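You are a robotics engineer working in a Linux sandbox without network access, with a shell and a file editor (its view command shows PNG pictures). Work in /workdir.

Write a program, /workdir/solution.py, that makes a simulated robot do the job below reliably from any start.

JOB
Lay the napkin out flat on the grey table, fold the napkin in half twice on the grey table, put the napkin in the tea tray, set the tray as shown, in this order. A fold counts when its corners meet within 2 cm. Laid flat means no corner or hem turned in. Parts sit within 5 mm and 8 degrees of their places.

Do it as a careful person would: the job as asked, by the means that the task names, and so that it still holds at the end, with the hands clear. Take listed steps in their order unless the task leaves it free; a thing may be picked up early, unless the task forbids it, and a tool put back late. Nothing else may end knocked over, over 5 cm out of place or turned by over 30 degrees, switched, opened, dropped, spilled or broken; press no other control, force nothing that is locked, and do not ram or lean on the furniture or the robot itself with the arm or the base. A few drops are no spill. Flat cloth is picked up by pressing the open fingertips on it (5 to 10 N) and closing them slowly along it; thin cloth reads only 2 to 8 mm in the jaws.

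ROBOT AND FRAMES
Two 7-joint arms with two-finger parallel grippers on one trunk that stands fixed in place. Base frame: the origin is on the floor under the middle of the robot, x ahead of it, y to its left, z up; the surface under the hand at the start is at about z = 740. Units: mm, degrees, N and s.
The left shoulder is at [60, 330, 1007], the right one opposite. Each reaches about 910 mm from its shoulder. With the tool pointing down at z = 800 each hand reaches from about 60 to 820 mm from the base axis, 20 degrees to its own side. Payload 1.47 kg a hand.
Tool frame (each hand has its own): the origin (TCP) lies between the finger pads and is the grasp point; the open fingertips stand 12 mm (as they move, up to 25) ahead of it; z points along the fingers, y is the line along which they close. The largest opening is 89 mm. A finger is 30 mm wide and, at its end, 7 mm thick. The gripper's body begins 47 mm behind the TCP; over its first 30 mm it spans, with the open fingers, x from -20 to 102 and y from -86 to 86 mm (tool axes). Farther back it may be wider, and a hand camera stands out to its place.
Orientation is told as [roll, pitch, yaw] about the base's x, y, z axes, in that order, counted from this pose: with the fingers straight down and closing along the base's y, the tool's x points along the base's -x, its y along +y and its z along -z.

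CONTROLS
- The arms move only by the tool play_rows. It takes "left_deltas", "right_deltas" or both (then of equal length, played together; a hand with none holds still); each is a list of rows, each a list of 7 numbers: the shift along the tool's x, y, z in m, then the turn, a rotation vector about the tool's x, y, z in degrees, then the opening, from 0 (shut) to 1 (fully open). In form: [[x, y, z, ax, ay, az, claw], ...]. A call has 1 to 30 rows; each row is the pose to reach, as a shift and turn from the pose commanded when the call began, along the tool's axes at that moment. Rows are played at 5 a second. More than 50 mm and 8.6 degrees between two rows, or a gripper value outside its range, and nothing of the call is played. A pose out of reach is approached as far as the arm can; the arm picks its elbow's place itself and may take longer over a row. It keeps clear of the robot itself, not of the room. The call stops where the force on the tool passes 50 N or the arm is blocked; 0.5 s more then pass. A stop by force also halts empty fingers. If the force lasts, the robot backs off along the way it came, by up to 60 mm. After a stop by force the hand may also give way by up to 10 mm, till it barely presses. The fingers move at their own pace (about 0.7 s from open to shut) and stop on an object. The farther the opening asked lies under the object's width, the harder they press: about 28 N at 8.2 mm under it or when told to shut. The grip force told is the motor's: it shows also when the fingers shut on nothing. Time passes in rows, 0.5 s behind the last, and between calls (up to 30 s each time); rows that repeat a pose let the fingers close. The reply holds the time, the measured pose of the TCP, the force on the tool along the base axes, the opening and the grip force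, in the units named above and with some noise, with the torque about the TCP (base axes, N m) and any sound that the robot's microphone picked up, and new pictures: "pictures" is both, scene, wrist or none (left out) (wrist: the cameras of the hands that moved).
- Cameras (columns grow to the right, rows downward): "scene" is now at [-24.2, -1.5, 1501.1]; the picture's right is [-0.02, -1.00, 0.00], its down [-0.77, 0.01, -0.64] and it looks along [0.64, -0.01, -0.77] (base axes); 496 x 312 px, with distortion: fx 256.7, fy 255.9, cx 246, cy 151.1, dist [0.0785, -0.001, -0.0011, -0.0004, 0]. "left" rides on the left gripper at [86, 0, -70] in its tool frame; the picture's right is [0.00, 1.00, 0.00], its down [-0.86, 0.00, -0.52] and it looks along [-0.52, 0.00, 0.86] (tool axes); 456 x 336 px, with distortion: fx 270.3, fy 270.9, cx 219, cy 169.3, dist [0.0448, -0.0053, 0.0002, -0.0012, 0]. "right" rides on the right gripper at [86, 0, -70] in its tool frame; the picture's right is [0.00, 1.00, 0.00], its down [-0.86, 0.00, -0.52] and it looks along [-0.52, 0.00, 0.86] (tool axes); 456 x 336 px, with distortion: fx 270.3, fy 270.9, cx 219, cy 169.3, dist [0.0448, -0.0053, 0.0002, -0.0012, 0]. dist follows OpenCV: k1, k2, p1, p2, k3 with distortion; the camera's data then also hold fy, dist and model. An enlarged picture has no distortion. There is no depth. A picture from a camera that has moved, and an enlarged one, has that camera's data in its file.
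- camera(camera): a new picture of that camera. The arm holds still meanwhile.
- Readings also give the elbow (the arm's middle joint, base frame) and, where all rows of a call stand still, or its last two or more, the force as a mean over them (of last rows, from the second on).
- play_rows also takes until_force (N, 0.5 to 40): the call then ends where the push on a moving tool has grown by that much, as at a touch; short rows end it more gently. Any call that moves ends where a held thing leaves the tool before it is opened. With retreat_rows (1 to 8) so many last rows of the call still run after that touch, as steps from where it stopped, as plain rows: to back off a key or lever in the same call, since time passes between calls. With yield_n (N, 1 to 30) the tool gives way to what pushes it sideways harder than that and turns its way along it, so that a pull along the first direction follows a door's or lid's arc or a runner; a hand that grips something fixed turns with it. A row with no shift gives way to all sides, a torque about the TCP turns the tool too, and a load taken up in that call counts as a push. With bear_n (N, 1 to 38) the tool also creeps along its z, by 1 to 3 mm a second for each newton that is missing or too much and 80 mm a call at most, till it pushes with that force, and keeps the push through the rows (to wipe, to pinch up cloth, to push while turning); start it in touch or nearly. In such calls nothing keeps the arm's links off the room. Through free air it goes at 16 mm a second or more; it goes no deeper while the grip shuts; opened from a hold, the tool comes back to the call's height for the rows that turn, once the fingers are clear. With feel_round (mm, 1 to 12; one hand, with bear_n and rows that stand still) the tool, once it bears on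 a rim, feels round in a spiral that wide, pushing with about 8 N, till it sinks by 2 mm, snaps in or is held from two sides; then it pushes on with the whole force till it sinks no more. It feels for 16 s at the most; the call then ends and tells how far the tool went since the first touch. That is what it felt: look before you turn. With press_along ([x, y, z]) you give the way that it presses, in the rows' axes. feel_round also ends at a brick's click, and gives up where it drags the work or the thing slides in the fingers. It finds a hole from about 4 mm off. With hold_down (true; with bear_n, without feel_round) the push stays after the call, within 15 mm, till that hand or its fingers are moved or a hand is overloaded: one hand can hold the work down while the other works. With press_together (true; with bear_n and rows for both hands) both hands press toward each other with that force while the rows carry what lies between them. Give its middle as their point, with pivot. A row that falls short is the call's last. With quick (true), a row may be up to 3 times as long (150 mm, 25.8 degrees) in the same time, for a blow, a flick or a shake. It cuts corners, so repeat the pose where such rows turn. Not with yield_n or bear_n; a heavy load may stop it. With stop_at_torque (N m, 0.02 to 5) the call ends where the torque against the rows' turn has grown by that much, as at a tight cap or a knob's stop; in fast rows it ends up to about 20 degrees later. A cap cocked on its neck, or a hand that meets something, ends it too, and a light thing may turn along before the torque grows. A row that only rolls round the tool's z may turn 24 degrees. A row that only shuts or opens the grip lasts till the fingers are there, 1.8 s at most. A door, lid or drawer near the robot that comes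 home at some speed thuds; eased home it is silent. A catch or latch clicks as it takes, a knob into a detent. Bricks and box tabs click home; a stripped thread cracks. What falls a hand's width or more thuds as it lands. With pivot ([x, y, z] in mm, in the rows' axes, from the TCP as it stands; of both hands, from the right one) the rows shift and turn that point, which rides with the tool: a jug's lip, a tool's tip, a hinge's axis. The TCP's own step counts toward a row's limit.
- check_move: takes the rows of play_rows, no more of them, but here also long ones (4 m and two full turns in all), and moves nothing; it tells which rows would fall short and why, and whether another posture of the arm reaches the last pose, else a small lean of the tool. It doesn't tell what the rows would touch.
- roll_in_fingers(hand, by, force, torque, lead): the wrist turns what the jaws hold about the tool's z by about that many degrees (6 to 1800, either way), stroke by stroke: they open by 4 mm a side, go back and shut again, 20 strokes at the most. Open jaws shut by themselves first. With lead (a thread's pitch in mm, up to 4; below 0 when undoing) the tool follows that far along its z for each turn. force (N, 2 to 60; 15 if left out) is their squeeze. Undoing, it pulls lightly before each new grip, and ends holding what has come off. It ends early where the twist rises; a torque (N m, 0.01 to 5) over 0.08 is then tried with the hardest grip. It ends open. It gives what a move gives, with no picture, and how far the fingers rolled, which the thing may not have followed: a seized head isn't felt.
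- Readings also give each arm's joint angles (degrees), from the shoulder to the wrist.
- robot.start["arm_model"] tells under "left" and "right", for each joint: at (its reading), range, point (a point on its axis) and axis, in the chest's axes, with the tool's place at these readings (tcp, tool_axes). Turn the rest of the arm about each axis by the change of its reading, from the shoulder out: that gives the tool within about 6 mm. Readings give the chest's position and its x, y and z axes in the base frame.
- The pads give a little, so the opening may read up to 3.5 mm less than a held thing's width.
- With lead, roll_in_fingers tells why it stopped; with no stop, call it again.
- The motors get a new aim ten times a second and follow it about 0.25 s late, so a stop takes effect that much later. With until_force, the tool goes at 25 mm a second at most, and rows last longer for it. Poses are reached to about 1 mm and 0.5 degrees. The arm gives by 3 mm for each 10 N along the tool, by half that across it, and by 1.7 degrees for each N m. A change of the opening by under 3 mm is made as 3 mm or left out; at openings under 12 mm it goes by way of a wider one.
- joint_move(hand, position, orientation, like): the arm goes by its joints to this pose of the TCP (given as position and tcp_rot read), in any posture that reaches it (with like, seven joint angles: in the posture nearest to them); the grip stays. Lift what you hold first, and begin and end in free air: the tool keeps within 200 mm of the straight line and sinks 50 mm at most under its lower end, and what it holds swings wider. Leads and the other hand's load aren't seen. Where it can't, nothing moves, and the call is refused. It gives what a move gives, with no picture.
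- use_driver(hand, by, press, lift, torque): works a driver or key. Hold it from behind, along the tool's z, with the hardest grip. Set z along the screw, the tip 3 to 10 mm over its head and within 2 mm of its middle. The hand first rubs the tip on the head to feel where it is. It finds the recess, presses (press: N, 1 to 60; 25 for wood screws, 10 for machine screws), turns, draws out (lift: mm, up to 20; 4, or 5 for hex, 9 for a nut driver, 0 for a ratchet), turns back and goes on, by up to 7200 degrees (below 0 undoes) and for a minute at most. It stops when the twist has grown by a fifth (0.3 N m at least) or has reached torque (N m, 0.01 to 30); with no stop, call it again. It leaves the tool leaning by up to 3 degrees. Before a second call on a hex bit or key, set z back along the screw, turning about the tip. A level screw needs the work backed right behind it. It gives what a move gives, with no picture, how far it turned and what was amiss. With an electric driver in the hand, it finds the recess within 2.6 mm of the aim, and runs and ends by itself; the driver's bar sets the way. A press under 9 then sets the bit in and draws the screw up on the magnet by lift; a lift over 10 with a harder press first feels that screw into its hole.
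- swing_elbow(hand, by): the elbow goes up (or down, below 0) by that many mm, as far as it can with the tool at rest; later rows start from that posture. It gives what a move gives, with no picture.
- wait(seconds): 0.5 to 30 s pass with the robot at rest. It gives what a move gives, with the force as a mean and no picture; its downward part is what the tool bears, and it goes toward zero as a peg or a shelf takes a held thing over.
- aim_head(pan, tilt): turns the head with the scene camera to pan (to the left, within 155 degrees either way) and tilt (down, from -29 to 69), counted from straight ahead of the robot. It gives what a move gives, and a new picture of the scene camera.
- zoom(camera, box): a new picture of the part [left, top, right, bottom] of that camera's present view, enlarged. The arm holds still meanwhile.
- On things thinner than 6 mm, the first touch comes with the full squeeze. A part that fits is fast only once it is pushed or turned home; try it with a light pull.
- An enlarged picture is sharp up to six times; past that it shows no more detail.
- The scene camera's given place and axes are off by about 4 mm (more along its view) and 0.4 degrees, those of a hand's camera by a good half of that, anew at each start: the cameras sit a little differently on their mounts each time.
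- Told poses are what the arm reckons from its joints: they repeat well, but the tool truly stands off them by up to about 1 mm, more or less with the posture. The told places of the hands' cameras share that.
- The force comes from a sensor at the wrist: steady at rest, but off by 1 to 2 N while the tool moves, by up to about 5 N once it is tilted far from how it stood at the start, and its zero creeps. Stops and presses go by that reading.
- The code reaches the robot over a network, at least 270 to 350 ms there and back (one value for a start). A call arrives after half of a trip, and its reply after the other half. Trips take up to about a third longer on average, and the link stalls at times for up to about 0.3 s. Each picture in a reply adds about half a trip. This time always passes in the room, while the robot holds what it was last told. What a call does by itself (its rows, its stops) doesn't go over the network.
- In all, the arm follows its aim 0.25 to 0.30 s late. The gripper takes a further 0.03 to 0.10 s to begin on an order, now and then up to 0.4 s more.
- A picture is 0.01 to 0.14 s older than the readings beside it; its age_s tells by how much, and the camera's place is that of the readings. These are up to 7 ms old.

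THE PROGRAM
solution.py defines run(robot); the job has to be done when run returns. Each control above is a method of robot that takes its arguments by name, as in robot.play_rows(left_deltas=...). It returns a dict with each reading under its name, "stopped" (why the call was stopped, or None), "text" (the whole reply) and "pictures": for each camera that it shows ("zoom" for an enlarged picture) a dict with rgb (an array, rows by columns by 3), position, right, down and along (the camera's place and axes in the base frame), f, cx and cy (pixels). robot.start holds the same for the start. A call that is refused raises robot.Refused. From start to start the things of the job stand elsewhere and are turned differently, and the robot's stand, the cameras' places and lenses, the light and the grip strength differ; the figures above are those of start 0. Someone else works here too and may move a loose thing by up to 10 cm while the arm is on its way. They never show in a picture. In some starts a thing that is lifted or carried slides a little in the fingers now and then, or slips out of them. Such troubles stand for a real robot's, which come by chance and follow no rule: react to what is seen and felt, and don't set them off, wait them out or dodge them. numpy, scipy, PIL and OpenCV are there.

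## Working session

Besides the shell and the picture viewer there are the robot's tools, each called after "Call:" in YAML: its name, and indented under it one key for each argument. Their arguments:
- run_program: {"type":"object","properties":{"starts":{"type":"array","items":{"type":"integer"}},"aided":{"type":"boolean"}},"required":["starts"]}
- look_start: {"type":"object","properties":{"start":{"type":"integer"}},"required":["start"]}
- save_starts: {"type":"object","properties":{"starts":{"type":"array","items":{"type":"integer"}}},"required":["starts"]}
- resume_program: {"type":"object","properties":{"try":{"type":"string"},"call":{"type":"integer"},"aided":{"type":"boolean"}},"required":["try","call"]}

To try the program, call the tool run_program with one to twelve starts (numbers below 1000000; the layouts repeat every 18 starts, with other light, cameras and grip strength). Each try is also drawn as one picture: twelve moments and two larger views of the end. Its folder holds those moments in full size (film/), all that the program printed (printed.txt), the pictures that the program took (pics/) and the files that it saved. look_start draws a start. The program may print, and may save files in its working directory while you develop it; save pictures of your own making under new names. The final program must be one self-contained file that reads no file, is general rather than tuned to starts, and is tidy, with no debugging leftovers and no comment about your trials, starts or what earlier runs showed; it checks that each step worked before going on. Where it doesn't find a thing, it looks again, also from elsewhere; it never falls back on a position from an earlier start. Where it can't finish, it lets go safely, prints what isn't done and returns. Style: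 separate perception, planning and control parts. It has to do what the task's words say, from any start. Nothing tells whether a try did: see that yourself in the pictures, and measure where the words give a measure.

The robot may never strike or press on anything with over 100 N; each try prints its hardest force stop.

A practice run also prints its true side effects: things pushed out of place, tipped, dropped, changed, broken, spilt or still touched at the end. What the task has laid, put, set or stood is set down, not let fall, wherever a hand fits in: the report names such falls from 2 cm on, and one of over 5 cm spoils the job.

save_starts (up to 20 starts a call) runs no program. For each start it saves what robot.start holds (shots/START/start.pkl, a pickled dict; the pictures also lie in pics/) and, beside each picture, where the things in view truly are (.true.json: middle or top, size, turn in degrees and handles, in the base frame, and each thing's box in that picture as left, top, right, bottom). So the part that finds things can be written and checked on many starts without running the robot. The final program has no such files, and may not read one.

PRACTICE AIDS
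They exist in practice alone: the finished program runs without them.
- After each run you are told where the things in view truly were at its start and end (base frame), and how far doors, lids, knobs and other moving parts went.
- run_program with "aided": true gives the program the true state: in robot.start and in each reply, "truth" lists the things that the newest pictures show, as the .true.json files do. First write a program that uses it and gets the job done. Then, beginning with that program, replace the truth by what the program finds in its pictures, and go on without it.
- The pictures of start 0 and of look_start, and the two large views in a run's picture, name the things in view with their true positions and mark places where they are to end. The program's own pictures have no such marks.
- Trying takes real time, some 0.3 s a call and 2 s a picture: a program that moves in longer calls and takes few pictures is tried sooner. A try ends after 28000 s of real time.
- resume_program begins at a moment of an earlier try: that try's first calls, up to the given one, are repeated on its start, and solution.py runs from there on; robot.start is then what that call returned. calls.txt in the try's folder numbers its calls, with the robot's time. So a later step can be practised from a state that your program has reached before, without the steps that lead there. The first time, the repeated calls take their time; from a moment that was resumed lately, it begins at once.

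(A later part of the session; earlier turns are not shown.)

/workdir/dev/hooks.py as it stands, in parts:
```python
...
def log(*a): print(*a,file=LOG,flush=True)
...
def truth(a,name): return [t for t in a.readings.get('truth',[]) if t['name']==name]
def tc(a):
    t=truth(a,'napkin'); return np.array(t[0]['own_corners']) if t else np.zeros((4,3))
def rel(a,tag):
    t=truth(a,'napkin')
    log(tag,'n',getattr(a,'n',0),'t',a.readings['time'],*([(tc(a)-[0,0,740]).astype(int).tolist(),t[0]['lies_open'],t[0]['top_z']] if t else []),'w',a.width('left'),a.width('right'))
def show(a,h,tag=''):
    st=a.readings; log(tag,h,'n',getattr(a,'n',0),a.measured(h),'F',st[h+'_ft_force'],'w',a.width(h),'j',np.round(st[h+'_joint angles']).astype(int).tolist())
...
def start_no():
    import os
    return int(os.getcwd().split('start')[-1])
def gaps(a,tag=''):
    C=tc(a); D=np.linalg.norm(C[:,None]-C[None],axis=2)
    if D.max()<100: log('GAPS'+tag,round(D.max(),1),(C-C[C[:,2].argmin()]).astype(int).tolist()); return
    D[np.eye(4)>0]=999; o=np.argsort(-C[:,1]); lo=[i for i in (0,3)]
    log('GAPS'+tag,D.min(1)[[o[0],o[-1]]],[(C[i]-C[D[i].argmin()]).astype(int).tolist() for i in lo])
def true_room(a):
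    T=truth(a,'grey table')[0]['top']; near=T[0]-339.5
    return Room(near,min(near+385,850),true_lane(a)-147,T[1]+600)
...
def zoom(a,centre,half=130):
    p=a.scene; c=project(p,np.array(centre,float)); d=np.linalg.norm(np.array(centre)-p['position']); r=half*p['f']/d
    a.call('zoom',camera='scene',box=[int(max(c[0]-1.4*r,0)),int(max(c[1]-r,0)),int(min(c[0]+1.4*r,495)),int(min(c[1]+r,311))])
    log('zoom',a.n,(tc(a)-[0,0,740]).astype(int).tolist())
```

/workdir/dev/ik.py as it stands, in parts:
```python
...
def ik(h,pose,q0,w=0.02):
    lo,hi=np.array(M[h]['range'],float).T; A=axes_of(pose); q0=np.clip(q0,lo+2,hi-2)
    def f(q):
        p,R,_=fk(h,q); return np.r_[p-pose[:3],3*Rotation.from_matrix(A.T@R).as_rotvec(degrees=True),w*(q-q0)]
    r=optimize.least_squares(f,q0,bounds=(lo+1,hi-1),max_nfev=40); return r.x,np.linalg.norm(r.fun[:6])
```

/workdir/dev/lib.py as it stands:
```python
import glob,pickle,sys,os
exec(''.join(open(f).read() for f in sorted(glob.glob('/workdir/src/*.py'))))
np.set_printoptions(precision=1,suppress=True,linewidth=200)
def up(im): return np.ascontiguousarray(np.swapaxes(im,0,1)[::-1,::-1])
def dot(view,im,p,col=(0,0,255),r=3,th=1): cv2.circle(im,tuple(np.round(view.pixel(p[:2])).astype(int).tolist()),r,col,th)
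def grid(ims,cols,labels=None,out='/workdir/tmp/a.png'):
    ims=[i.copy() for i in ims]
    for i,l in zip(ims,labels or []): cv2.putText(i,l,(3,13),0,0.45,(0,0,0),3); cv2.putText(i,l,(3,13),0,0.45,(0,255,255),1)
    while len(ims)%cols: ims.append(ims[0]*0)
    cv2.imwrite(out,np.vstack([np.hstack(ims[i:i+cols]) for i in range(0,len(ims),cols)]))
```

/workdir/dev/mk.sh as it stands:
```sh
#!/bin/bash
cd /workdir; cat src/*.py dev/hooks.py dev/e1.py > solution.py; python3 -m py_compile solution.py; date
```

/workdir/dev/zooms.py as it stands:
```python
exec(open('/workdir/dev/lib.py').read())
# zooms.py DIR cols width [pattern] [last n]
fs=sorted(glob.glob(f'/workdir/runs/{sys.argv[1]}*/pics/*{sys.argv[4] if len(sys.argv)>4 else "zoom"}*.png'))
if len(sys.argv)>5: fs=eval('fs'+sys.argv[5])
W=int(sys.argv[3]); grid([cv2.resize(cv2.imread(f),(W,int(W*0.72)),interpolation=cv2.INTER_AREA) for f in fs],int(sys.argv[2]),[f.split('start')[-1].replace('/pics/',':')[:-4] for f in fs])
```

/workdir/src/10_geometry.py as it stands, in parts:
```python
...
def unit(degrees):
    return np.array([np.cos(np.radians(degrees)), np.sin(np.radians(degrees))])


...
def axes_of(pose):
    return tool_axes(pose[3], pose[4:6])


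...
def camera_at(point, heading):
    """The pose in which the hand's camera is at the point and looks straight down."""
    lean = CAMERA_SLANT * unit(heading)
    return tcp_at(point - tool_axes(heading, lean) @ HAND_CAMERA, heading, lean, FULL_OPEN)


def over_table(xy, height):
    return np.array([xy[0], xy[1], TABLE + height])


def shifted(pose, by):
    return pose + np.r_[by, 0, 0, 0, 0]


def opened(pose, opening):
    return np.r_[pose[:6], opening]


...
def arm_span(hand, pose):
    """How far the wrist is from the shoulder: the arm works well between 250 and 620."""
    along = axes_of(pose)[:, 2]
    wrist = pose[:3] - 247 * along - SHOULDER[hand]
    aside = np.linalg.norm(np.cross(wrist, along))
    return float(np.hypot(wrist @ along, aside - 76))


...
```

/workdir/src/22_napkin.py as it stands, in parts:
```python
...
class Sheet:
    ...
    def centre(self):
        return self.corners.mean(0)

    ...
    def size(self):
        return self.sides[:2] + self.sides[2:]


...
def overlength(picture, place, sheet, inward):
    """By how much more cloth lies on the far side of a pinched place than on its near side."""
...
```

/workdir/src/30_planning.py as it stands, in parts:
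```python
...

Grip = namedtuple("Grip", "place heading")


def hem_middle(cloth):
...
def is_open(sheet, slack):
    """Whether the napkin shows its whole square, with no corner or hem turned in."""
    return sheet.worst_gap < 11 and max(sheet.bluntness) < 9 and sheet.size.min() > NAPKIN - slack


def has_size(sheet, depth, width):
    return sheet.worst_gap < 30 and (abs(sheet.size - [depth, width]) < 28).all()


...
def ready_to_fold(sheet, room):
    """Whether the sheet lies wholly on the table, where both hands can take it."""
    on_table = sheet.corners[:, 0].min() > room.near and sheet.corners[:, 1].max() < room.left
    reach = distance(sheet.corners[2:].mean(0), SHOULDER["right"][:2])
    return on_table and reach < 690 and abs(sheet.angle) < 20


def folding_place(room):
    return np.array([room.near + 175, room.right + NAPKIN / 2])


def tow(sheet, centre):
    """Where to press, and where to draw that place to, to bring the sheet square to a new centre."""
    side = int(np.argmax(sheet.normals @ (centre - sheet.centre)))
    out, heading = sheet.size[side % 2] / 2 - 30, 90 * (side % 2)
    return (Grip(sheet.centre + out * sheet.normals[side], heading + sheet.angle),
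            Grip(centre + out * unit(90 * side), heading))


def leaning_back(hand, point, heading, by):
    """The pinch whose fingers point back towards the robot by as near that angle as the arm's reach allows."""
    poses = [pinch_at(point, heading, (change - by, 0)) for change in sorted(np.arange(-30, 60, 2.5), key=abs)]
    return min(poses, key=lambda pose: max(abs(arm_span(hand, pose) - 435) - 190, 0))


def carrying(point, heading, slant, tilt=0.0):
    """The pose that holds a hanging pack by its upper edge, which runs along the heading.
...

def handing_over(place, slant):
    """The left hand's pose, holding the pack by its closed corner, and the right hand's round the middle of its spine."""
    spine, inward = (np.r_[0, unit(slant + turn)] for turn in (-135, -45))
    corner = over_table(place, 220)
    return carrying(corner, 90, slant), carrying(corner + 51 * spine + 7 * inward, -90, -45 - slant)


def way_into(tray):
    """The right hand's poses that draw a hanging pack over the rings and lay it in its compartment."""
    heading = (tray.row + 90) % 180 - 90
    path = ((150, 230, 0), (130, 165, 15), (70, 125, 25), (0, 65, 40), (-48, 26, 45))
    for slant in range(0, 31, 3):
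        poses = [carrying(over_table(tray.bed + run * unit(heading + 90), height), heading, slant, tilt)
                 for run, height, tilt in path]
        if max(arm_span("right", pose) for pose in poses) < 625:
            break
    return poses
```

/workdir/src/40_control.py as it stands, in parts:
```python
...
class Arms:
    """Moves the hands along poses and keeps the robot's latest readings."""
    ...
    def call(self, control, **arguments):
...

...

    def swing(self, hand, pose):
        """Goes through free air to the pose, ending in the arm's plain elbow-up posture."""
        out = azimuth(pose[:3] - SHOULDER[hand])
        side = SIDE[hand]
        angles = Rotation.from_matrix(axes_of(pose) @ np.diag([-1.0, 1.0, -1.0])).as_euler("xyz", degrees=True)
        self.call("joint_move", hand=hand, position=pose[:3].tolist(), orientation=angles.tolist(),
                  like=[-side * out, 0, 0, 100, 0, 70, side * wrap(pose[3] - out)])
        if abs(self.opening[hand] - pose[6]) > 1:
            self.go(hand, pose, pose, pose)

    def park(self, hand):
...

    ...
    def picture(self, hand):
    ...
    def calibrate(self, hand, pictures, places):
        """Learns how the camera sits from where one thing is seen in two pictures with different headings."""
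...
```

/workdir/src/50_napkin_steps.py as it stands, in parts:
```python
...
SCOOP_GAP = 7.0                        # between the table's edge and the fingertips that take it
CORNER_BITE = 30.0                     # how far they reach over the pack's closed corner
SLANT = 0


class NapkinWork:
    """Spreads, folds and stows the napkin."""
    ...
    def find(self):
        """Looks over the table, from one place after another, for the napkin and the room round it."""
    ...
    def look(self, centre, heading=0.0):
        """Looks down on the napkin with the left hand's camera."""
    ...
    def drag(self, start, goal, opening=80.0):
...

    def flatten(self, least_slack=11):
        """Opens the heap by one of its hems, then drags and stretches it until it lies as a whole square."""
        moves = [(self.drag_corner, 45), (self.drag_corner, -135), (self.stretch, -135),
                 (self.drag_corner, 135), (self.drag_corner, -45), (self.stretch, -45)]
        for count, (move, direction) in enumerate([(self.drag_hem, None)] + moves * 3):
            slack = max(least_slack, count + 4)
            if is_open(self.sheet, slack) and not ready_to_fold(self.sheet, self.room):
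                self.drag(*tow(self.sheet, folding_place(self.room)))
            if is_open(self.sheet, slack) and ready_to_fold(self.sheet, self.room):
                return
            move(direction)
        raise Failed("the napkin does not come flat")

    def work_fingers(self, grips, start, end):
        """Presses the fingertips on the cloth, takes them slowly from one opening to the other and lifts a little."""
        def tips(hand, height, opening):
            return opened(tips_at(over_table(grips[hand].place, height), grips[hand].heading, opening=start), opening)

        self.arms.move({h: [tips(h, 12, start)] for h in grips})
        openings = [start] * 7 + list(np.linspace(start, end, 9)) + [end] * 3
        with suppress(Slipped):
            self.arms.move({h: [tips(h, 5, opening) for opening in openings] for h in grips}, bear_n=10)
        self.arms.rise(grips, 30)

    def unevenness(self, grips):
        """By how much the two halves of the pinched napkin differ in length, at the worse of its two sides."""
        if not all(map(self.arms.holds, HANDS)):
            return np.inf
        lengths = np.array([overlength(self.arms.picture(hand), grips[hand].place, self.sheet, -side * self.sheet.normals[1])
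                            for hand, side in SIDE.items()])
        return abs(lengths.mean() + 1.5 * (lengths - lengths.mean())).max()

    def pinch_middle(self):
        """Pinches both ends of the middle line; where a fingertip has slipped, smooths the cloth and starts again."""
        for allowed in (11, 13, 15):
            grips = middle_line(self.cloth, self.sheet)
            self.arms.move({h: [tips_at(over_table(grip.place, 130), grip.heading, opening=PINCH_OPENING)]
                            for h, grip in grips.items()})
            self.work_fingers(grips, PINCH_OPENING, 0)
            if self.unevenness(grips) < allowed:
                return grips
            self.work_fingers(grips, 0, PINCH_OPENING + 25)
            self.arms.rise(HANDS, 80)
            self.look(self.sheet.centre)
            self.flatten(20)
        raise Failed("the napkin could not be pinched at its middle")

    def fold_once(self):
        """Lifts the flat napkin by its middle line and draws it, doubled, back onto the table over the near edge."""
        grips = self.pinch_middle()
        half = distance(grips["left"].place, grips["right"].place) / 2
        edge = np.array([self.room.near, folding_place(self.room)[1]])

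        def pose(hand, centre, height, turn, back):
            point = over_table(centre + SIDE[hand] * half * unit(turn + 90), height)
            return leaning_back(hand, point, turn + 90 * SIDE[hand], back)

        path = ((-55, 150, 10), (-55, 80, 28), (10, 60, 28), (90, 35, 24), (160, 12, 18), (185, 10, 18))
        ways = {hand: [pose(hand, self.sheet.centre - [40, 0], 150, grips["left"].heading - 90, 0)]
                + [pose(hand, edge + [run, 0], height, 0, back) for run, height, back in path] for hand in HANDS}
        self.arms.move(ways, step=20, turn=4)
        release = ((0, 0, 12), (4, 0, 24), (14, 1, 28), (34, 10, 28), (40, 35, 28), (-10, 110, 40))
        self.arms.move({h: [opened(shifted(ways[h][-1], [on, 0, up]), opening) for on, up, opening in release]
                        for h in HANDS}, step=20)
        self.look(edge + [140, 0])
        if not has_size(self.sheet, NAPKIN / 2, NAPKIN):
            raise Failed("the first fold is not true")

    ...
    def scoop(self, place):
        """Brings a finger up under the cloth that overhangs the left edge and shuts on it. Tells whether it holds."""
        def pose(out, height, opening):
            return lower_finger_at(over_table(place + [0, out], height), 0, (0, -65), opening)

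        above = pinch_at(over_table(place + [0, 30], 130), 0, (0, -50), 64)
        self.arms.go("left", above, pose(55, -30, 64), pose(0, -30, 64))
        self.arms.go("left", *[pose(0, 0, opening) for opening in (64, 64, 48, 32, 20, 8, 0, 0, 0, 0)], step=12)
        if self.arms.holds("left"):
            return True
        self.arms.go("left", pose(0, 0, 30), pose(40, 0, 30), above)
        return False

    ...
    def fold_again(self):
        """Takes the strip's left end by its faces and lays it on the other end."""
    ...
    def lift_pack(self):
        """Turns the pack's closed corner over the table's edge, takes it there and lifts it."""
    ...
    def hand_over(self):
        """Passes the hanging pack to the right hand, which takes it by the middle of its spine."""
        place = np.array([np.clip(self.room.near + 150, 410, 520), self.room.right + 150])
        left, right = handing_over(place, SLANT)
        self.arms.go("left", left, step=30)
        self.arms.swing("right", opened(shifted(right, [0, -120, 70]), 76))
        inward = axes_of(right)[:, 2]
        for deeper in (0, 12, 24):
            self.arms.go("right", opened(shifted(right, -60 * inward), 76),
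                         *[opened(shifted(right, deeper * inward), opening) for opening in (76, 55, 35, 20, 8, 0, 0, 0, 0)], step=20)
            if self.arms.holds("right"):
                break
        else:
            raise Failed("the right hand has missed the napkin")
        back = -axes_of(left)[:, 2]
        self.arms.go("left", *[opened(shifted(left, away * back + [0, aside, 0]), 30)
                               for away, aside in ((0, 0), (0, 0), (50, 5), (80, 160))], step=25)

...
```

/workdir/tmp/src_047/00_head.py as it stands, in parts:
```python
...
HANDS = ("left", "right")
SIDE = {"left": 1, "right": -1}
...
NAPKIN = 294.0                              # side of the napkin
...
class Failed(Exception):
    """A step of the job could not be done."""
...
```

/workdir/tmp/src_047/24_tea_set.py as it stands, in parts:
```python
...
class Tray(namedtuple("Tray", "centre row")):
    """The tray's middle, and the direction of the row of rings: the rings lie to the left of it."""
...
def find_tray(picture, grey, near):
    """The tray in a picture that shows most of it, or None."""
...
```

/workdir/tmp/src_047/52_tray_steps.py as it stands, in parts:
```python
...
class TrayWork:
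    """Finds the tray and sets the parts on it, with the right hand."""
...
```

View /workdir/tmp/a.png

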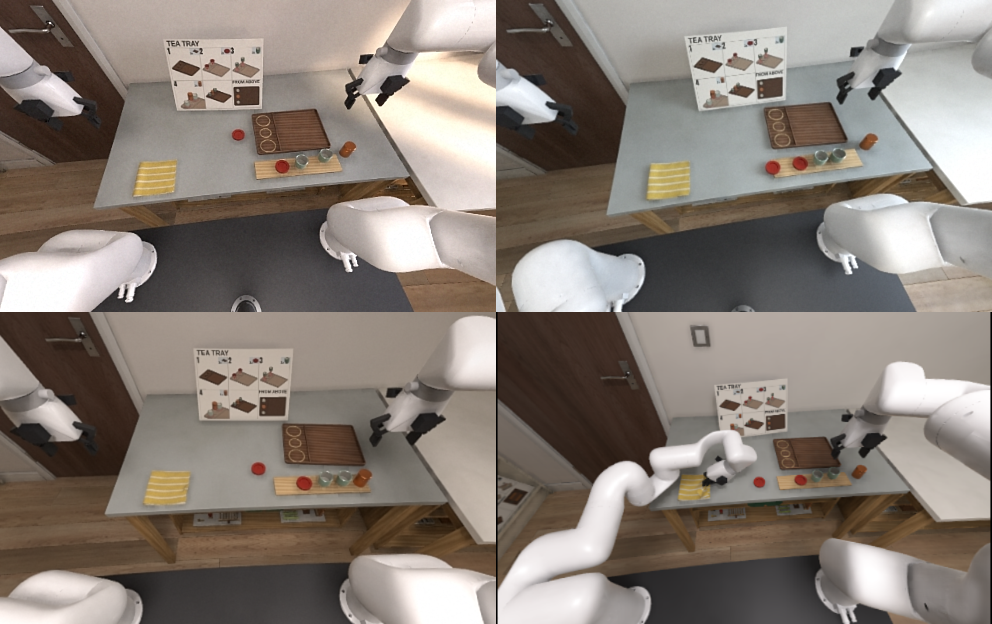

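```bash
cd /workdir && cat > dev/edit.py <<'E'
def edit(p,*pairs):
    p='/workdir/'+p; s=open(p).read()
    for a,b in pairs:
        assert s.count(a)==1,(p,a,s.count(a))
        s=s.replace(a,b)
    open(p,'w').write(s)
def swap(p,start,end,new):
    p='/workdir/'+p; s=open(p).read(); a=s.index(start); b=s.index(end,a+1) if end else len(s)
    open(p,'w').write(s[:a]+new+s[b:])
E
python3 - <<'E'
exec(open('/workdir/dev/edit.py').read())
swap('src/30_planning.py','def handing_over',None,'''def handing_over(place, slant):
    """The left hand's pose, holding the pack by its closed corner, and the right hand's round the middle of its spine."""
    spine, inward = (np.r_[0, unit(slant + turn)] for turn in (-135, -45))
    corner = over_table(place, 220)
    return carrying(corner, 90, slant), carrying(corner + 51 * spine + 7 * inward, -90, -45 - slant)


def way_into(tray):
    """The right hand's poses that draw a hanging pack over the tray's right rim, which combs its corners straight."""
    heading = (tray.row + 90) % 180 - 90
    path = ((0, 200, 0), (145, 175, 0), (145, HANG + 4, 0), (90, HANG + 4, 10), (45, 105, 25), (0, 65, 40), (-48, 26, 45))
    for slant in range(0, 31, 2):
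        poses = [carrying(over_table(tray.bed + run * unit(heading - 90), height), heading, slant, -tilt)
                 for run, height, tilt in path]
        if max(arm_span("right", pose) for pose in poses) < 635:
            break
    return poses
''')
edit('src/30_planning.py',('Grip = namedtuple("Grip", "place heading")\n','Grip = namedtuple("Grip", "place heading")\nHANG = 125.0  # how far the pack hangs under the fingertips that hold its spine\n'),
('def has_size(','''def is_nearly_open(sheet):
    return sheet.worst_gap < 45 and sheet.size.min() > NAPKIN - 30


def has_size('''))
swap('src/30_planning.py','def tow(','def leaning_back','''def tow(sheet, side, centre, inset=30.0):
    """Where to press inside that side, and where to draw that place to, to bring the sheet square to a new centre."""
    out, heading = sheet.size[side % 2] / 2 - inset, 90 * (side % 2)
    return (Grip(sheet.centre + out * sheet.normals[side], heading + sheet.angle),
            Grip(centre + out * unit(90 * side), heading))


def overhanging(sheet, room, side, by):
    """The sheet's centre when its near side (2) or its left side (1) hangs so far over the table's edge."""
    x, y = folding_place(room)
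    return np.array([room.near - by + sheet.size[0] / 2, y] if side == 2 else [x, room.left + by - sheet.size[1] / 2])


''')
swap('src/50_napkin_steps.py','    def flatten(','    def work_fingers','''    def comb(self, side):
        """Slides one side over the table's edge, where what is turned under falls open, and draws the sheet back."""
        for inset in (30, 76):
            self.drag(*tow(self.sheet, side, overhanging(self.sheet, self.room, side, inset - 18), inset))
        self.drag(*tow(self.sheet, (side + 2) % 4, folding_place(self.room)))

    def flatten(self):
        """Opens the heap by one of its hems, then drags, stretches and combs it until it lies as a whole square."""
        moves = [(self.drag_corner, 45), (self.drag_corner, -135), (self.stretch, -135),
                 (self.drag_corner, 135), (self.drag_corner, -45), (self.stretch, -45)]
        for count, (move, direction) in enumerate([(self.drag_hem, None)] + moves * 3):
            for side in (2, 1):
                if is_nearly_open(self.sheet):
                    self.comb(side)
                    if is_open(self.sheet, max(11, count + 6)) and ready_to_fold(self.sheet, self.room):
                        return
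            move(direction)
        raise Failed("the napkin does not come flat")

''')
edit('src/50_napkin_steps.py',('''        lengths = np.array([overlength(self.arms.picture(hand), grips[hand].place, self.sheet, -side * self.sheet.normals[1])
                            for hand, side in SIDE.items()])
        return abs(lengths.mean() + 1.5 * (lengths - lengths.mean())).max()
''','''        return max(abs(overlength(self.arms.picture(hand), grips[hand].place, self.sheet, -side * self.sheet.normals[1]))
                   for hand, side in SIDE.items())
'''),('(11, 13, 15)','(12, 16, 20)'),('self.flatten(20)','self.flatten()'),
('''        def pose(hand, centre, height, turn, back):
            point = over_table(centre + SIDE[hand] * half * unit(turn + 90), height)
            return leaning_back(hand, point, turn + 90 * SIDE[hand], back)
''','''        def pose(hand, centre, height, back, opening=0.0, turn=0.0):
            point = over_table(centre + SIDE[hand] * half * unit(turn + 90), height)
            return opened(leaning_back(hand, point, turn + 90 * SIDE[hand], back), opening)
'''))
swap('src/50_napkin_steps.py','        ways = {hand: [pose(hand, self.sheet.centre - [40','        self.look(edge + [140','''        release = ((185, 10, 18, 12), (189, 10, 18, 24), (199, 11, 18, 28), (219, 20, 18, 28), (225, 45, 18, 28),
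                   (175, 120, 10, 40))
        self.arms.move({h: [pose(h, self.sheet.centre - [40, 0], 150, 0, turn=grips["left"].heading - 90)]
                        + [pose(h, edge + [run, 0], *rest) for run, *rest in path] for h in HANDS}, step=20, turn=4)
        self.arms.move({h: [pose(h, edge + [run, 0], *rest) for run, *rest in release] for h in HANDS}, step=20)
''')
swap('src/50_napkin_steps.py','        back = -axes_of(left)[:, 2]',None,'''        left, right = handing_over(place, -45)
        self.arms.move({"left": [left], "right": [shifted(right, [0, 0, -deeper])]}, turn=5)
        back = -axes_of(left)[:, 2]
        self.arms.go("left", *[opened(shifted(left, away * back), 30) for away in (0, 0, 50, 150)], step=25)

    def lay_in(self, tray):
        """Lays the hanging pack in the tray and slips the lower finger out from under it."""
        way = way_into(tray)
        back = unit(way[0][3] + 90)
        self.arms.go("right", shifted(self.arms.pose("right"), [0, -30, 20]), *way[:2], step=30, turn=6)
        self.arms.go("right", *way[2:], step=15)
        self.arms.go("right", *[opened(shifted(way[-1], [*away * back, up]), 22)
                                for away, up in ((0, 0), (0, 0), (28, 22), (20, 100))], step=15)
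''')
edit('src/50_napkin_steps.py',('SLANT = 0\n',''),('handing_over(place, SLANT)','handing_over(place, -22)'))
E
cat > tmp/t.py <<'E'
exec(open('/workdir/dev/ik.py').read())
print(M['left']['range'])
for c,r in (((672,-228),-4),((528,-265),0),((685,-425),-1),((744,-280),-5),((605,-440),0),((578,-412),5)):
    w=way_into(Tray(np.array(c,float),r)); print(c,w[2][4:6],[round(arm_span('right',p)) for p in w])
E
python3 tmp/t.py
cat > dev/e1.py <<'E'
def look_tray(a,tray):
    a.go('right',camera_at(over_table(tray.bed-[30,0],300),0)); p=a.picture('right'); rel(a,'stowed'); gaps(a,'3'); log('off',np.array(truth(a,'napkin')[0]['centre'][:2])-tray.bed)
    pickle.dump(dict(pic=p,truth=a.readings.get('truth')),open(f'look_{a.n:03d}.pkl','wb'))
_go=Arms.go
def go(a,h,*poses,**k):
    if h=='left' and len(poses)==6 or h=='right' and k.get('step')==15 and len(poses)==5:
        for p in poses:
            r=_go(a,h,p,**k); show(a,h)
            if h=='right': zoom(a,p[:3]-[0,0,60],150)
        return r
    r=_go(a,h,*poses,**k)
    if h=='left': show(a,h)
    return r
Arms.go=go
@guarded
def run(robot):
    a=Arms(robot); w=NapkinWork(a); a.scene=a.call('camera',camera='scene')['pictures']['scene']; w.room=true_room(a)
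    w.look(np.array([510,210])); 
    try: w.fold_again()
    except Failed as e:
        log('FAIL',e); show(a,'left'); return
    finally: gaps(a,'2')
    a.park('left'); t=TrayWork(a,w.room); tray=t.find_tray(); a.park('right')
    w.lift_pack(); w.hand_over(); zoom(a,a.pose('right')[:3]-[0,0,80]); w.lay_in(tray); a.park('left')
    look_tray(a,tray)
E
bash dev/mk.sh; grep -n "^look n 4\|^look n 5" runs/048_start149/log.txt | cut -c1-60
```

```text
[[-175.0, 175.0], [-116.0, 118.0], [-175.0, 175.0], [-3.0, 181.0], [-175.0, 175.0], [-95.0, 178.0], [-175.0, 175.0]]
(672, -228) [0. 0.] [573, 559, 546, 545, 557, 588, 619]
(528, -265) [0. 0.] [443, 447, 431, 413, 410, 432, 463]
(685, -425) [ 2. -0.] [591, 627, 615, 579, 550, 542, 552]
(744, -280) [ 8.  -0.7] [598, 594, 582, 576, 581, 605, 632]
(605, -440) [0. 0.] [533, 577, 565, 521, 483, 469, 477]
(578, -412) [0. 0.] [506, 556, 543, 494, 451, 433, 439]
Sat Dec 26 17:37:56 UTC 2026
1:look n 5 t 10.9 [[588, 214, 10], [688, 228, 6], [744, 111,
21:look n 49 t 115.9 [[470, 209, 18], [467, 220, 1], [464, -
24:look n 55 t 129.3 [[441, 384, 15], [437, 387, -13], [432,
```

Call:
resume_program:
  try: "048_start149"
  call: 49
  aided: true

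```text
start 149: the program ran to its end; ended at 161 s after 23 calls; force stops 0; side effects: tt cloth is still touched; picture: runs/049_start149/film.png
truly, at the start (base frame, mm): napkin middle [630.0, 164.0, 759.0], its own corners [[588.0, 214.0, 750.0], [688.0, 228.0, 746.0], [744.0, 111.0, 741.0], [573.0, 102.0, 743.0]], 33% lying open; grey table top [750.0, -235.0, 740.0], turned 90.0 degrees; tea tray top [684.0, -475.0, 745.0], turned -91.0 degrees; tea tray middle [685.0, -425.0, 749.0], turned -91.0 degrees; red saucer middle [502.0, -143.0, 747.0], turned -31.0 degrees; green tea beaker middle [492.0, -418.0, 774.0], turned -90.0 degrees; red saucer middle [492.0, -346.0, 756.0], turned -90.0 degrees; green tea beaker middle [503.0, -503.0, 774.0], turned -147.0 degrees; copper tea caddy middle [510.0, -636.0, 770.0], turned 136.0 degrees; cup board middle [492.0, -410.0, 744.0], turned -90.0 degrees
truly, at the end (base frame, mm): napkin middle [499.0, 169.0, 746.0], its own corners [[438.0, 101.0, 753.0], [432.0, 124.0, 778.0], [430.0, 101.0, 741.0], [431.0, 93.0, 741.0]], 25% lying open; grey table top [750.0, -235.0, 740.0], turned 90.0 degrees; tea tray top [684.0, -475.0, 745.0], turned -91.0 degrees; tea tray middle [685.0, -425.0, 749.0], turned -91.0 degrees; red saucer middle [502.0, -143.0, 747.0], turned -31.0 degrees; green tea beaker middle [492.0, -418.0, 774.0], turned -90.0 degrees; red saucer middle [492.0, -346.0, 756.0], turned -90.0 degrees; green tea beaker middle [503.0, -503.0, 774.0], turned -147.0 degrees; copper tea caddy middle [510.0, -636.0, 770.0], turned 136.0 degrees; cup board middle [492.0, -410.0, 744.0], turned -90.0 degrees
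```

```bash
cd /workdir && grep -v "^sheet" runs/049_start149/log.txt | sed 's/, /,/g; s/  */ /g; s/F \[[^]]*\]//' | cut -c1-170 | tail -22
```

```text
look n 3 t 118.5 [[470,209,18],[467,220,1],[464,-74,1],[465,-82,1]] 0.51 758.0 w 88.9 88.9
 left n 8 [ 415.3 243.7 1075.3 -0. 31.1 0. 88.8]  w 88.9 j [28,-46,-8,148,-22,50,31]
look n 9 t 132.0 [[439,385,15],[435,387,-14],[430,97,1],[431,89,1]] 0.5 755.0 w 88.9 88.9
 left n 14 [ 417.2 241.7 1075.7 0.1 31. -0.1 88.8]  w 88.9 j [37,-47,-14,147,-28,53,37]
look n 15 t 143.4 [[436,390,9],[433,379,-25],[430,101,1],[431,93,1]] 0.49 749.0 w 88.9 88.9
 left n 16 [500.3 378.8 747.3 0.2 -0.2 -64.8 64. ]  w 64.1 j [94,-76,-119,110,-9,61,-24]
 left n 17 [501.4 394.5 752.2 -0.3 0. -65.6 0. ]  w 2.5 j [94,-76,-119,108,-9,64,-24]
scoop True n 17 t 150.9 [[434,384,15],[441,388,-13],[430,101,1],[431,93,1]] 0.49 755.0 w 2.5 88.9
 left n 18 [501. 388.9 772.5 -0.3 -0.5 -54.6 0. ]  w 2.2 j [93,-66,-116,115,-12,58,-19]
 left n 19 [500.2 348. 811.2 -0.7 -0.3 -30. 0. ]  w 2.2 j [96,-44,-108,129,-17,45,-2]
 left n 20 [501. 283.2 841. -0.3 -0.1 0.3 0. ]  w 2.2 j [116,-18,-109,131,-25,45,24]
 left n 21 [499.6 211.2 838.3 -0.5 0.2 19.8 0. ]  w 2.2 j [150,-23,-123,121,-43,63,51]
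 left n 22 [498.1 139.1 804.1 -0.6 0.5 40.1 0. ]  w 2.2 j [175,-48,-126,100,-60,94,71]
NOTE 23 left hand out of reach,approached as far as the arm can: row 3 (row 3: joint 1 at its end (1 is at the shoulder); short by 12.0 mm and 2.0 degrees)
FAIL a place is out of reach
 left n 23 [497.9 105.6 782.1 -0.7 0.5 47.5 0. ]  w 2.2 j [175,-86,-95,87,-94,133,78]
GAPS2 48.3 [[7,0,12],[2,23,37],[0,0,0],[1,-8,0]]
```

```bash
cd /workdir && python3 - <<'E'
exec(open('/workdir/dev/edit.py').read())
edit('src/40_control.py',('''    def swing(self, hand, pose):
        """Goes through free air to the pose, ending in the arm's plain elbow-up posture."""''','''    def swing(self, hand, pose, posture=None):
        """Goes through free air to the pose, ending near the posture given or in the plain elbow-up one."""'''),
('like=[-side * out,','like=posture or [-side * out,'))
edit('src/50_napkin_steps.py',('''        self.arms.go("left", above, pose(55, -30, 64), pose(0, -30, 64))
''','''        self.arms.swing("left", shifted(above, [0, 0, 60]), SCOOP_POSTURE)
        self.arms.go("left", above, pose(55, -30, 64), pose(0, -30, 64))
'''),('CORNER_BITE = 30.0 ','SCOOP_POSTURE = [-90, 45, 60, 115, -10, 55, -20]  # leaves the shoulder room to turn while the hand comes inward\nCORNER_BITE = 30.0 '))
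E
bash dev/mk.sh
```

```text
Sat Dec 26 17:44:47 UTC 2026
```

Call:
resume_program:
  try: "048_start149"
  call: 49
  aided: true

```text
start 149: the program ran to its end; ended at 259 s after 66 calls; force stops 0; side effects: none; picture: runs/050_start149/film.png
truly, at the start (base frame, mm): napkin middle [630.0, 164.0, 759.0], its own corners [[588.0, 214.0, 750.0], [688.0, 228.0, 746.0], [744.0, 111.0, 741.0], [573.0, 102.0, 743.0]], 33% lying open; grey table top [750.0, -235.0, 740.0], turned 90.0 degrees; tea tray top [684.0, -475.0, 745.0], turned -91.0 degrees; tea tray middle [685.0, -425.0, 749.0], turned -91.0 degrees; red saucer middle [502.0, -143.0, 747.0], turned -31.0 degrees; green tea beaker middle [492.0, -418.0, 774.0], turned -90.0 degrees; red saucer middle [492.0, -346.0, 756.0], turned -90.0 degrees; green tea beaker middle [503.0, -503.0, 774.0], turned -147.0 degrees; copper tea caddy middle [510.0, -636.0, 770.0], turned 136.0 degrees; cup board middle [492.0, -410.0, 744.0], turned -90.0 degrees
truly, at the end (base frame, mm): napkin middle [686.0, -477.0, 748.0], its own corners [[740.0, -560.0, 749.0], [735.0, -557.0, 746.0], [752.0, -552.0, 748.0], [740.0, -562.0, 751.0]], 27% lying open; grey table top [750.0, -235.0, 740.0], turned 90.0 degrees; tea tray top [684.0, -475.0, 745.0], turned -91.0 degrees; tea tray middle [685.0, -425.0, 749.0], turned -91.0 degrees; red saucer middle [502.0, -143.0, 747.0], turned -31.0 degrees; green tea beaker middle [492.0, -418.0, 774.0], turned -90.0 degrees; red saucer middle [492.0, -346.0, 756.0], turned -90.0 degrees; green tea beaker middle [503.0, -503.0, 774.0], turned -147.0 degrees; copper tea caddy middle [510.0, -636.0, 770.0], turned 136.0 degrees; cup board middle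 [492.0, -410.0, 744.0], turned -90.0 degrees
```

```bash
cd /workdir; grep -v "^sheet" runs/050_start149/log.txt | sed 's/, /,/g; s/  */ /g; s/F \[[^]]*\]//' | cut -c1-150 | tail -n +5;  python3 dev/zooms.py 050 3 400
```

```text
look n 15 t 143.7 [[435,389,10],[432,379,-25],[432,100,1],[433,93,1]] 0.49 750.0 w 88.9 88.9
 left n 17 [499.5 422.4 945.9 -0.1 -0.2 -49.7 64. ]  w 64.1 j [-94,40,75,111,9,75,-21]
 left n 18 [500.9 376.8 747.7 0. 0.2 -65.1 64. ]  w 64.1 j [-80,68,55,111,3,60,-32]
 left n 19 [500.3 396.2 751. -0. 0.2 -65.2 0. ]  w 2.5 j [-81,68,55,108,3,63,-33]
scoop True n 19 t 155.1 [[433,384,16],[438,389,-13],[432,101,1],[432,94,2]] 0.49 756.0 w 2.5 88.9
 left n 20 [499.9 389.2 773.9 0.4 -0.1 -54.7 0. ]  w 2.2 j [-81,57,58,116,2,57,-28]
 left n 21 [499.6 347.3 811.4 0. 0.3 -29.9 0. ]  w 2.2 j [-78,33,66,130,-1,42,-14]
 left n 22 [500.3 282.6 840.1 -0.3 -0.1 0. 0. ]  w 2.2 j [-54,12,60,132,-16,43,18]
 left n 23 [499.7 211.5 838.5 0.1 0.2 20. 0. ]  w 2.2 j [-25,21,51,122,-40,61,50]
 left n 24 [499.2 138.8 804.1 -0. -0.3 39.9 0. ]  w 2.2 j [4,42,42,100,-53,88,67]
 left n 25 [500.1 97.1 776.1 -0. 0. 49.9 0. ]  w 2.2 j [18,54,36,84,-56,100,70]
 left n 26 [499.5 64.4 882.6 -0.2 0.3 30. 40. ]  w 40.3 j [5,37,48,92,-45,91,63]
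 left n 28 [ 407.1 169.2 1075.7 -0.2 31.1 -0. 88.8]  w 88.6 j [43,-40,-8,143,-28,54,48]
look n 29 t 172.1 [[431,96,2],[431,99,9],[432,101,1],[432,93,1]] 0.24 751.0 w 88.6 88.9
GAPS2 10.0 [[-1,-5,1],[-1,-2,8],[0,0,0],[0,-8,0]]
 left n 30 [ 398.9 420.7 1028.7 0.4 -0.2 -0.3 88.8]  w 88.6 j [40,-36,-43,129,-24,80,8]
survey n 32 t 177.2 Tray(centre=array([ 689.1,-426.8]),row=np.float64(-1.0832814336645242)) w 88.9
 left n 38 [ 456. 296.2 1076.2 0.2 30.9 -0.2 88.8]  w 88.6 j [37,-43,-24,143,-32,50,30]
look n 39 t 193.0 [[551,189,1],[549,192,9],[549,193,1],[554,188,1]] 0.27 753.0 w 88.6 88.9
 left n 41 [555.2 421.9 946.2 -0.1 -0.1 -50. 64. ]  w 63.7 j [-81,46,69,99,6,76,-16]
 left n 42 [556.3 378.1 746.8 0.3 0.1 -65.1 64. ]  w 63.7 j [-72,72,55,98,3,64,-29]
 left n 43 [556.5 394.5 753.7 -0.5 -0. -65.7 0. ]  w 3.6 j [-73,73,55,96,2,67,-30]
scoop True n 43 t 204.1 [[551,191,2],[549,194,9],[549,194,1],[554,190,1]] 0.27 753.0 w 3.6 88.9
 left n 44 [470.1 282. 980.6 0.2 -0.4 0.7 0. ]  w 2.9 j [-115,19,128,126,-17,67,21]
lift_pack n 44 t 207.2 [[461,280,36],[461,262,39],[463,286,36],[467,284,34]] 0.08 983.0 w 2.9 88.9
 left n 45 [519.6 82.1 983.8 89.9 0.1 -22. 0. ]  w 2.9 j [-114,-5,133,113,29,59,95]
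 left n 50 [ 519.3 196.2 1083.8 90. 0.4 -45. 30. ]  w 29.5 j [-126,6,125,112,41,76,77]
hand_over n 50 t 230.4 [[518,-27,75],[536,-17,76],[506,-36,82],[506,-26,75]] 0.07 984.0 w 29.5 3.2
zoom 51 [[518,-27,75],[537,-17,76],[506,-36,82],[506,-26,75]]
 right n 53 [ 683.9 -622.7 894.1 -1. 2.1 0.1 0. ]  w 2.9 j [-28,49,5,58,-3,72,-23]
zoom 54 [[739,-615,1],[727,-596,1],[747,-639,1],[735,-635,1]]
 right n 55 [ 685.3 -561.8 892.6 -1.1 1.5 -10.2 0. ]  w 2.9 j [-18,40,1,75,-11,62,-11]
zoom 56 [[737,-608,2],[732,-600,1],[747,-607,4],[735,-611,1]]
 right n 57 [ 686.4 -511.4 868.6 -0.6 1.6 -24.9 0. ]  w 2.9 j [-5,37,-6,85,-26,55,6]
zoom 58 [[739,-609,5],[734,-604,5],[751,-604,9],[739,-612,5]]
 right n 59 [ 687.3 -461. 823.2 -0.4 1.5 -40.1 0. ]  w 2.9 j [9,43,-12,86,-39,56,24]
zoom 60 [[743,-581,17],[738,-580,8],[755,-576,14],[743,-582,20]]
 right n 61 [ 688.1 -411.5 783.8 -0.1 1.3 -44.8 0. ]  w 2.9 j [15,50,-13,83,-41,60,32]
zoom 62 [[740,-560,9],[735,-557,6],[752,-554,7],[740,-562,10]]
lay_in n 63 t 252.6 [[740,-560,9],[735,-557,6],[752,-552,8],[740,-562,11]] 0.27 762.0 w 29.5 22.0
 left n 64 [ 399.8 419.9 1030.8 -0.2 -0. -0.1 88.8]  w 88.6 j [-136,39,135,129,-26,82,10]
stowed n 66 t 258.5 [[740,-560,9],[735,-557,6],[752,-552,8],[740,-562,11]] 0.27 762.0 w 88.6 88.6
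GAPS3 17.8 [[5,-3,3],[0,0,0],[17,5,2],[5,-5,5]]
off [-2.2 -0.2]
```

View /workdir/tmp/a.png

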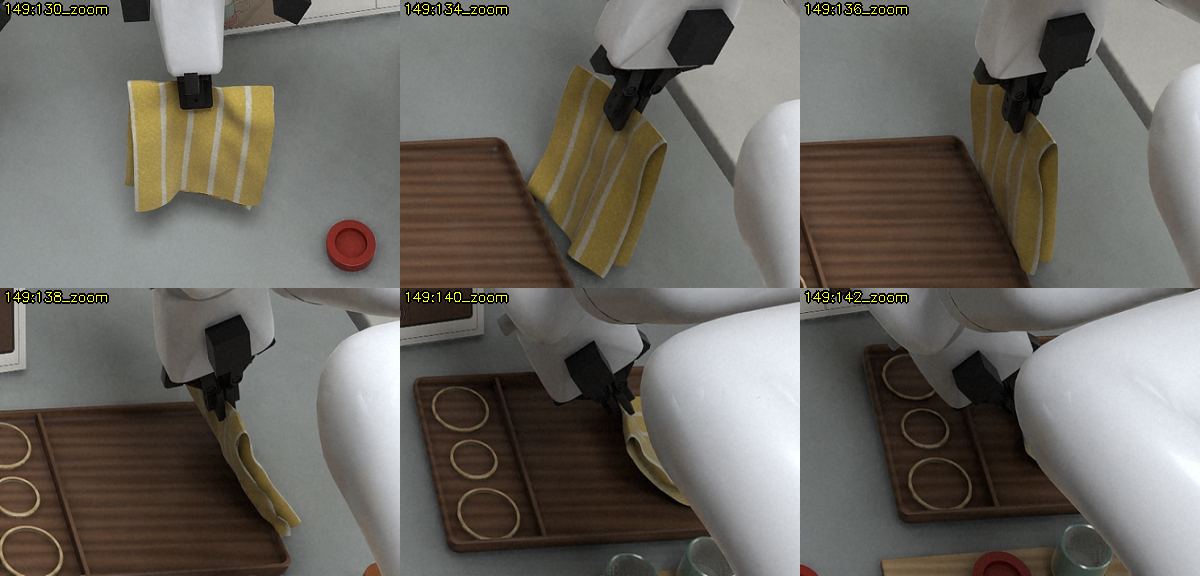

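```bash
cd /workdir && python3 - <<'E'
exec(open('/workdir/dev/edit.py').read())
edit('src/30_planning.py',('HANG = 125.0','HANG = 134.0'),('corner + 51 * spine','corner + ALONG * spine'),('(145, 175, 0)','(145, 180, 0)'))
E
cat > dev/e_full.py <<'E'
def look_tray(a,tray):
    a.go('right',camera_at(over_table(tray.bed-[30,0],300),0)); p=a.picture('right'); rel(a,'stowed'); gaps(a,'3'); log('off',np.array(truth(a,'napkin')[0]['centre'][:2])-tray.bed)
    pickle.dump(dict(pic=p,truth=a.readings.get('truth')),open(f'look_{a.n:03d}.pkl','wb'))
_go=Arms.go
def go(a,h,*poses,**k):
    if h=='right' and k.get('step')==15 and len(poses)==5: zoom(a,a.pose('right')[:3]-[0,0,80]); log('HANG',(tc(a)-a.pose('right')[:3]+[0,0,25]).astype(int).tolist())
    return _go(a,h,*poses,**k)
Arms.go=go
@guarded
def run(robot):
    global ALONG
    ALONG=[51,66][start_no()%2]
    a=Arms(robot); w=NapkinWork(a); w.find(); log('room',np.round(w.room),np.round(true_room(a)))
    w.flatten(); C=tc(a); log('FLAT',a.n,np.round(np.linalg.norm(C-np.roll(C,-1,0),axis=1)),C[:,2]-740)
    w.calibrate(); log('cal',a.camera_error['left'],w.sheet.centre-tc(a).mean(0)[:2])
    try: w.fold_once()
    finally: gaps(a,'1')
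    try: w.fold_again()
    finally: gaps(a,'2')
    log('left edge',w.room.left-true_room(a).left)
    a.park('left'); t=TrayWork(a,w.room); tray=t.find_tray(); a.park('right')
    a.scene=a.call('camera',camera='scene')['pictures']['scene']
    w.lift_pack(); w.hand_over(); w.lay_in(tray); a.park('left')
    look_tray(a,tray)
E
cp dev/e_full.py dev/e1.py; bash dev/mk.sh
```

```text
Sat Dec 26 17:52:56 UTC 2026
```

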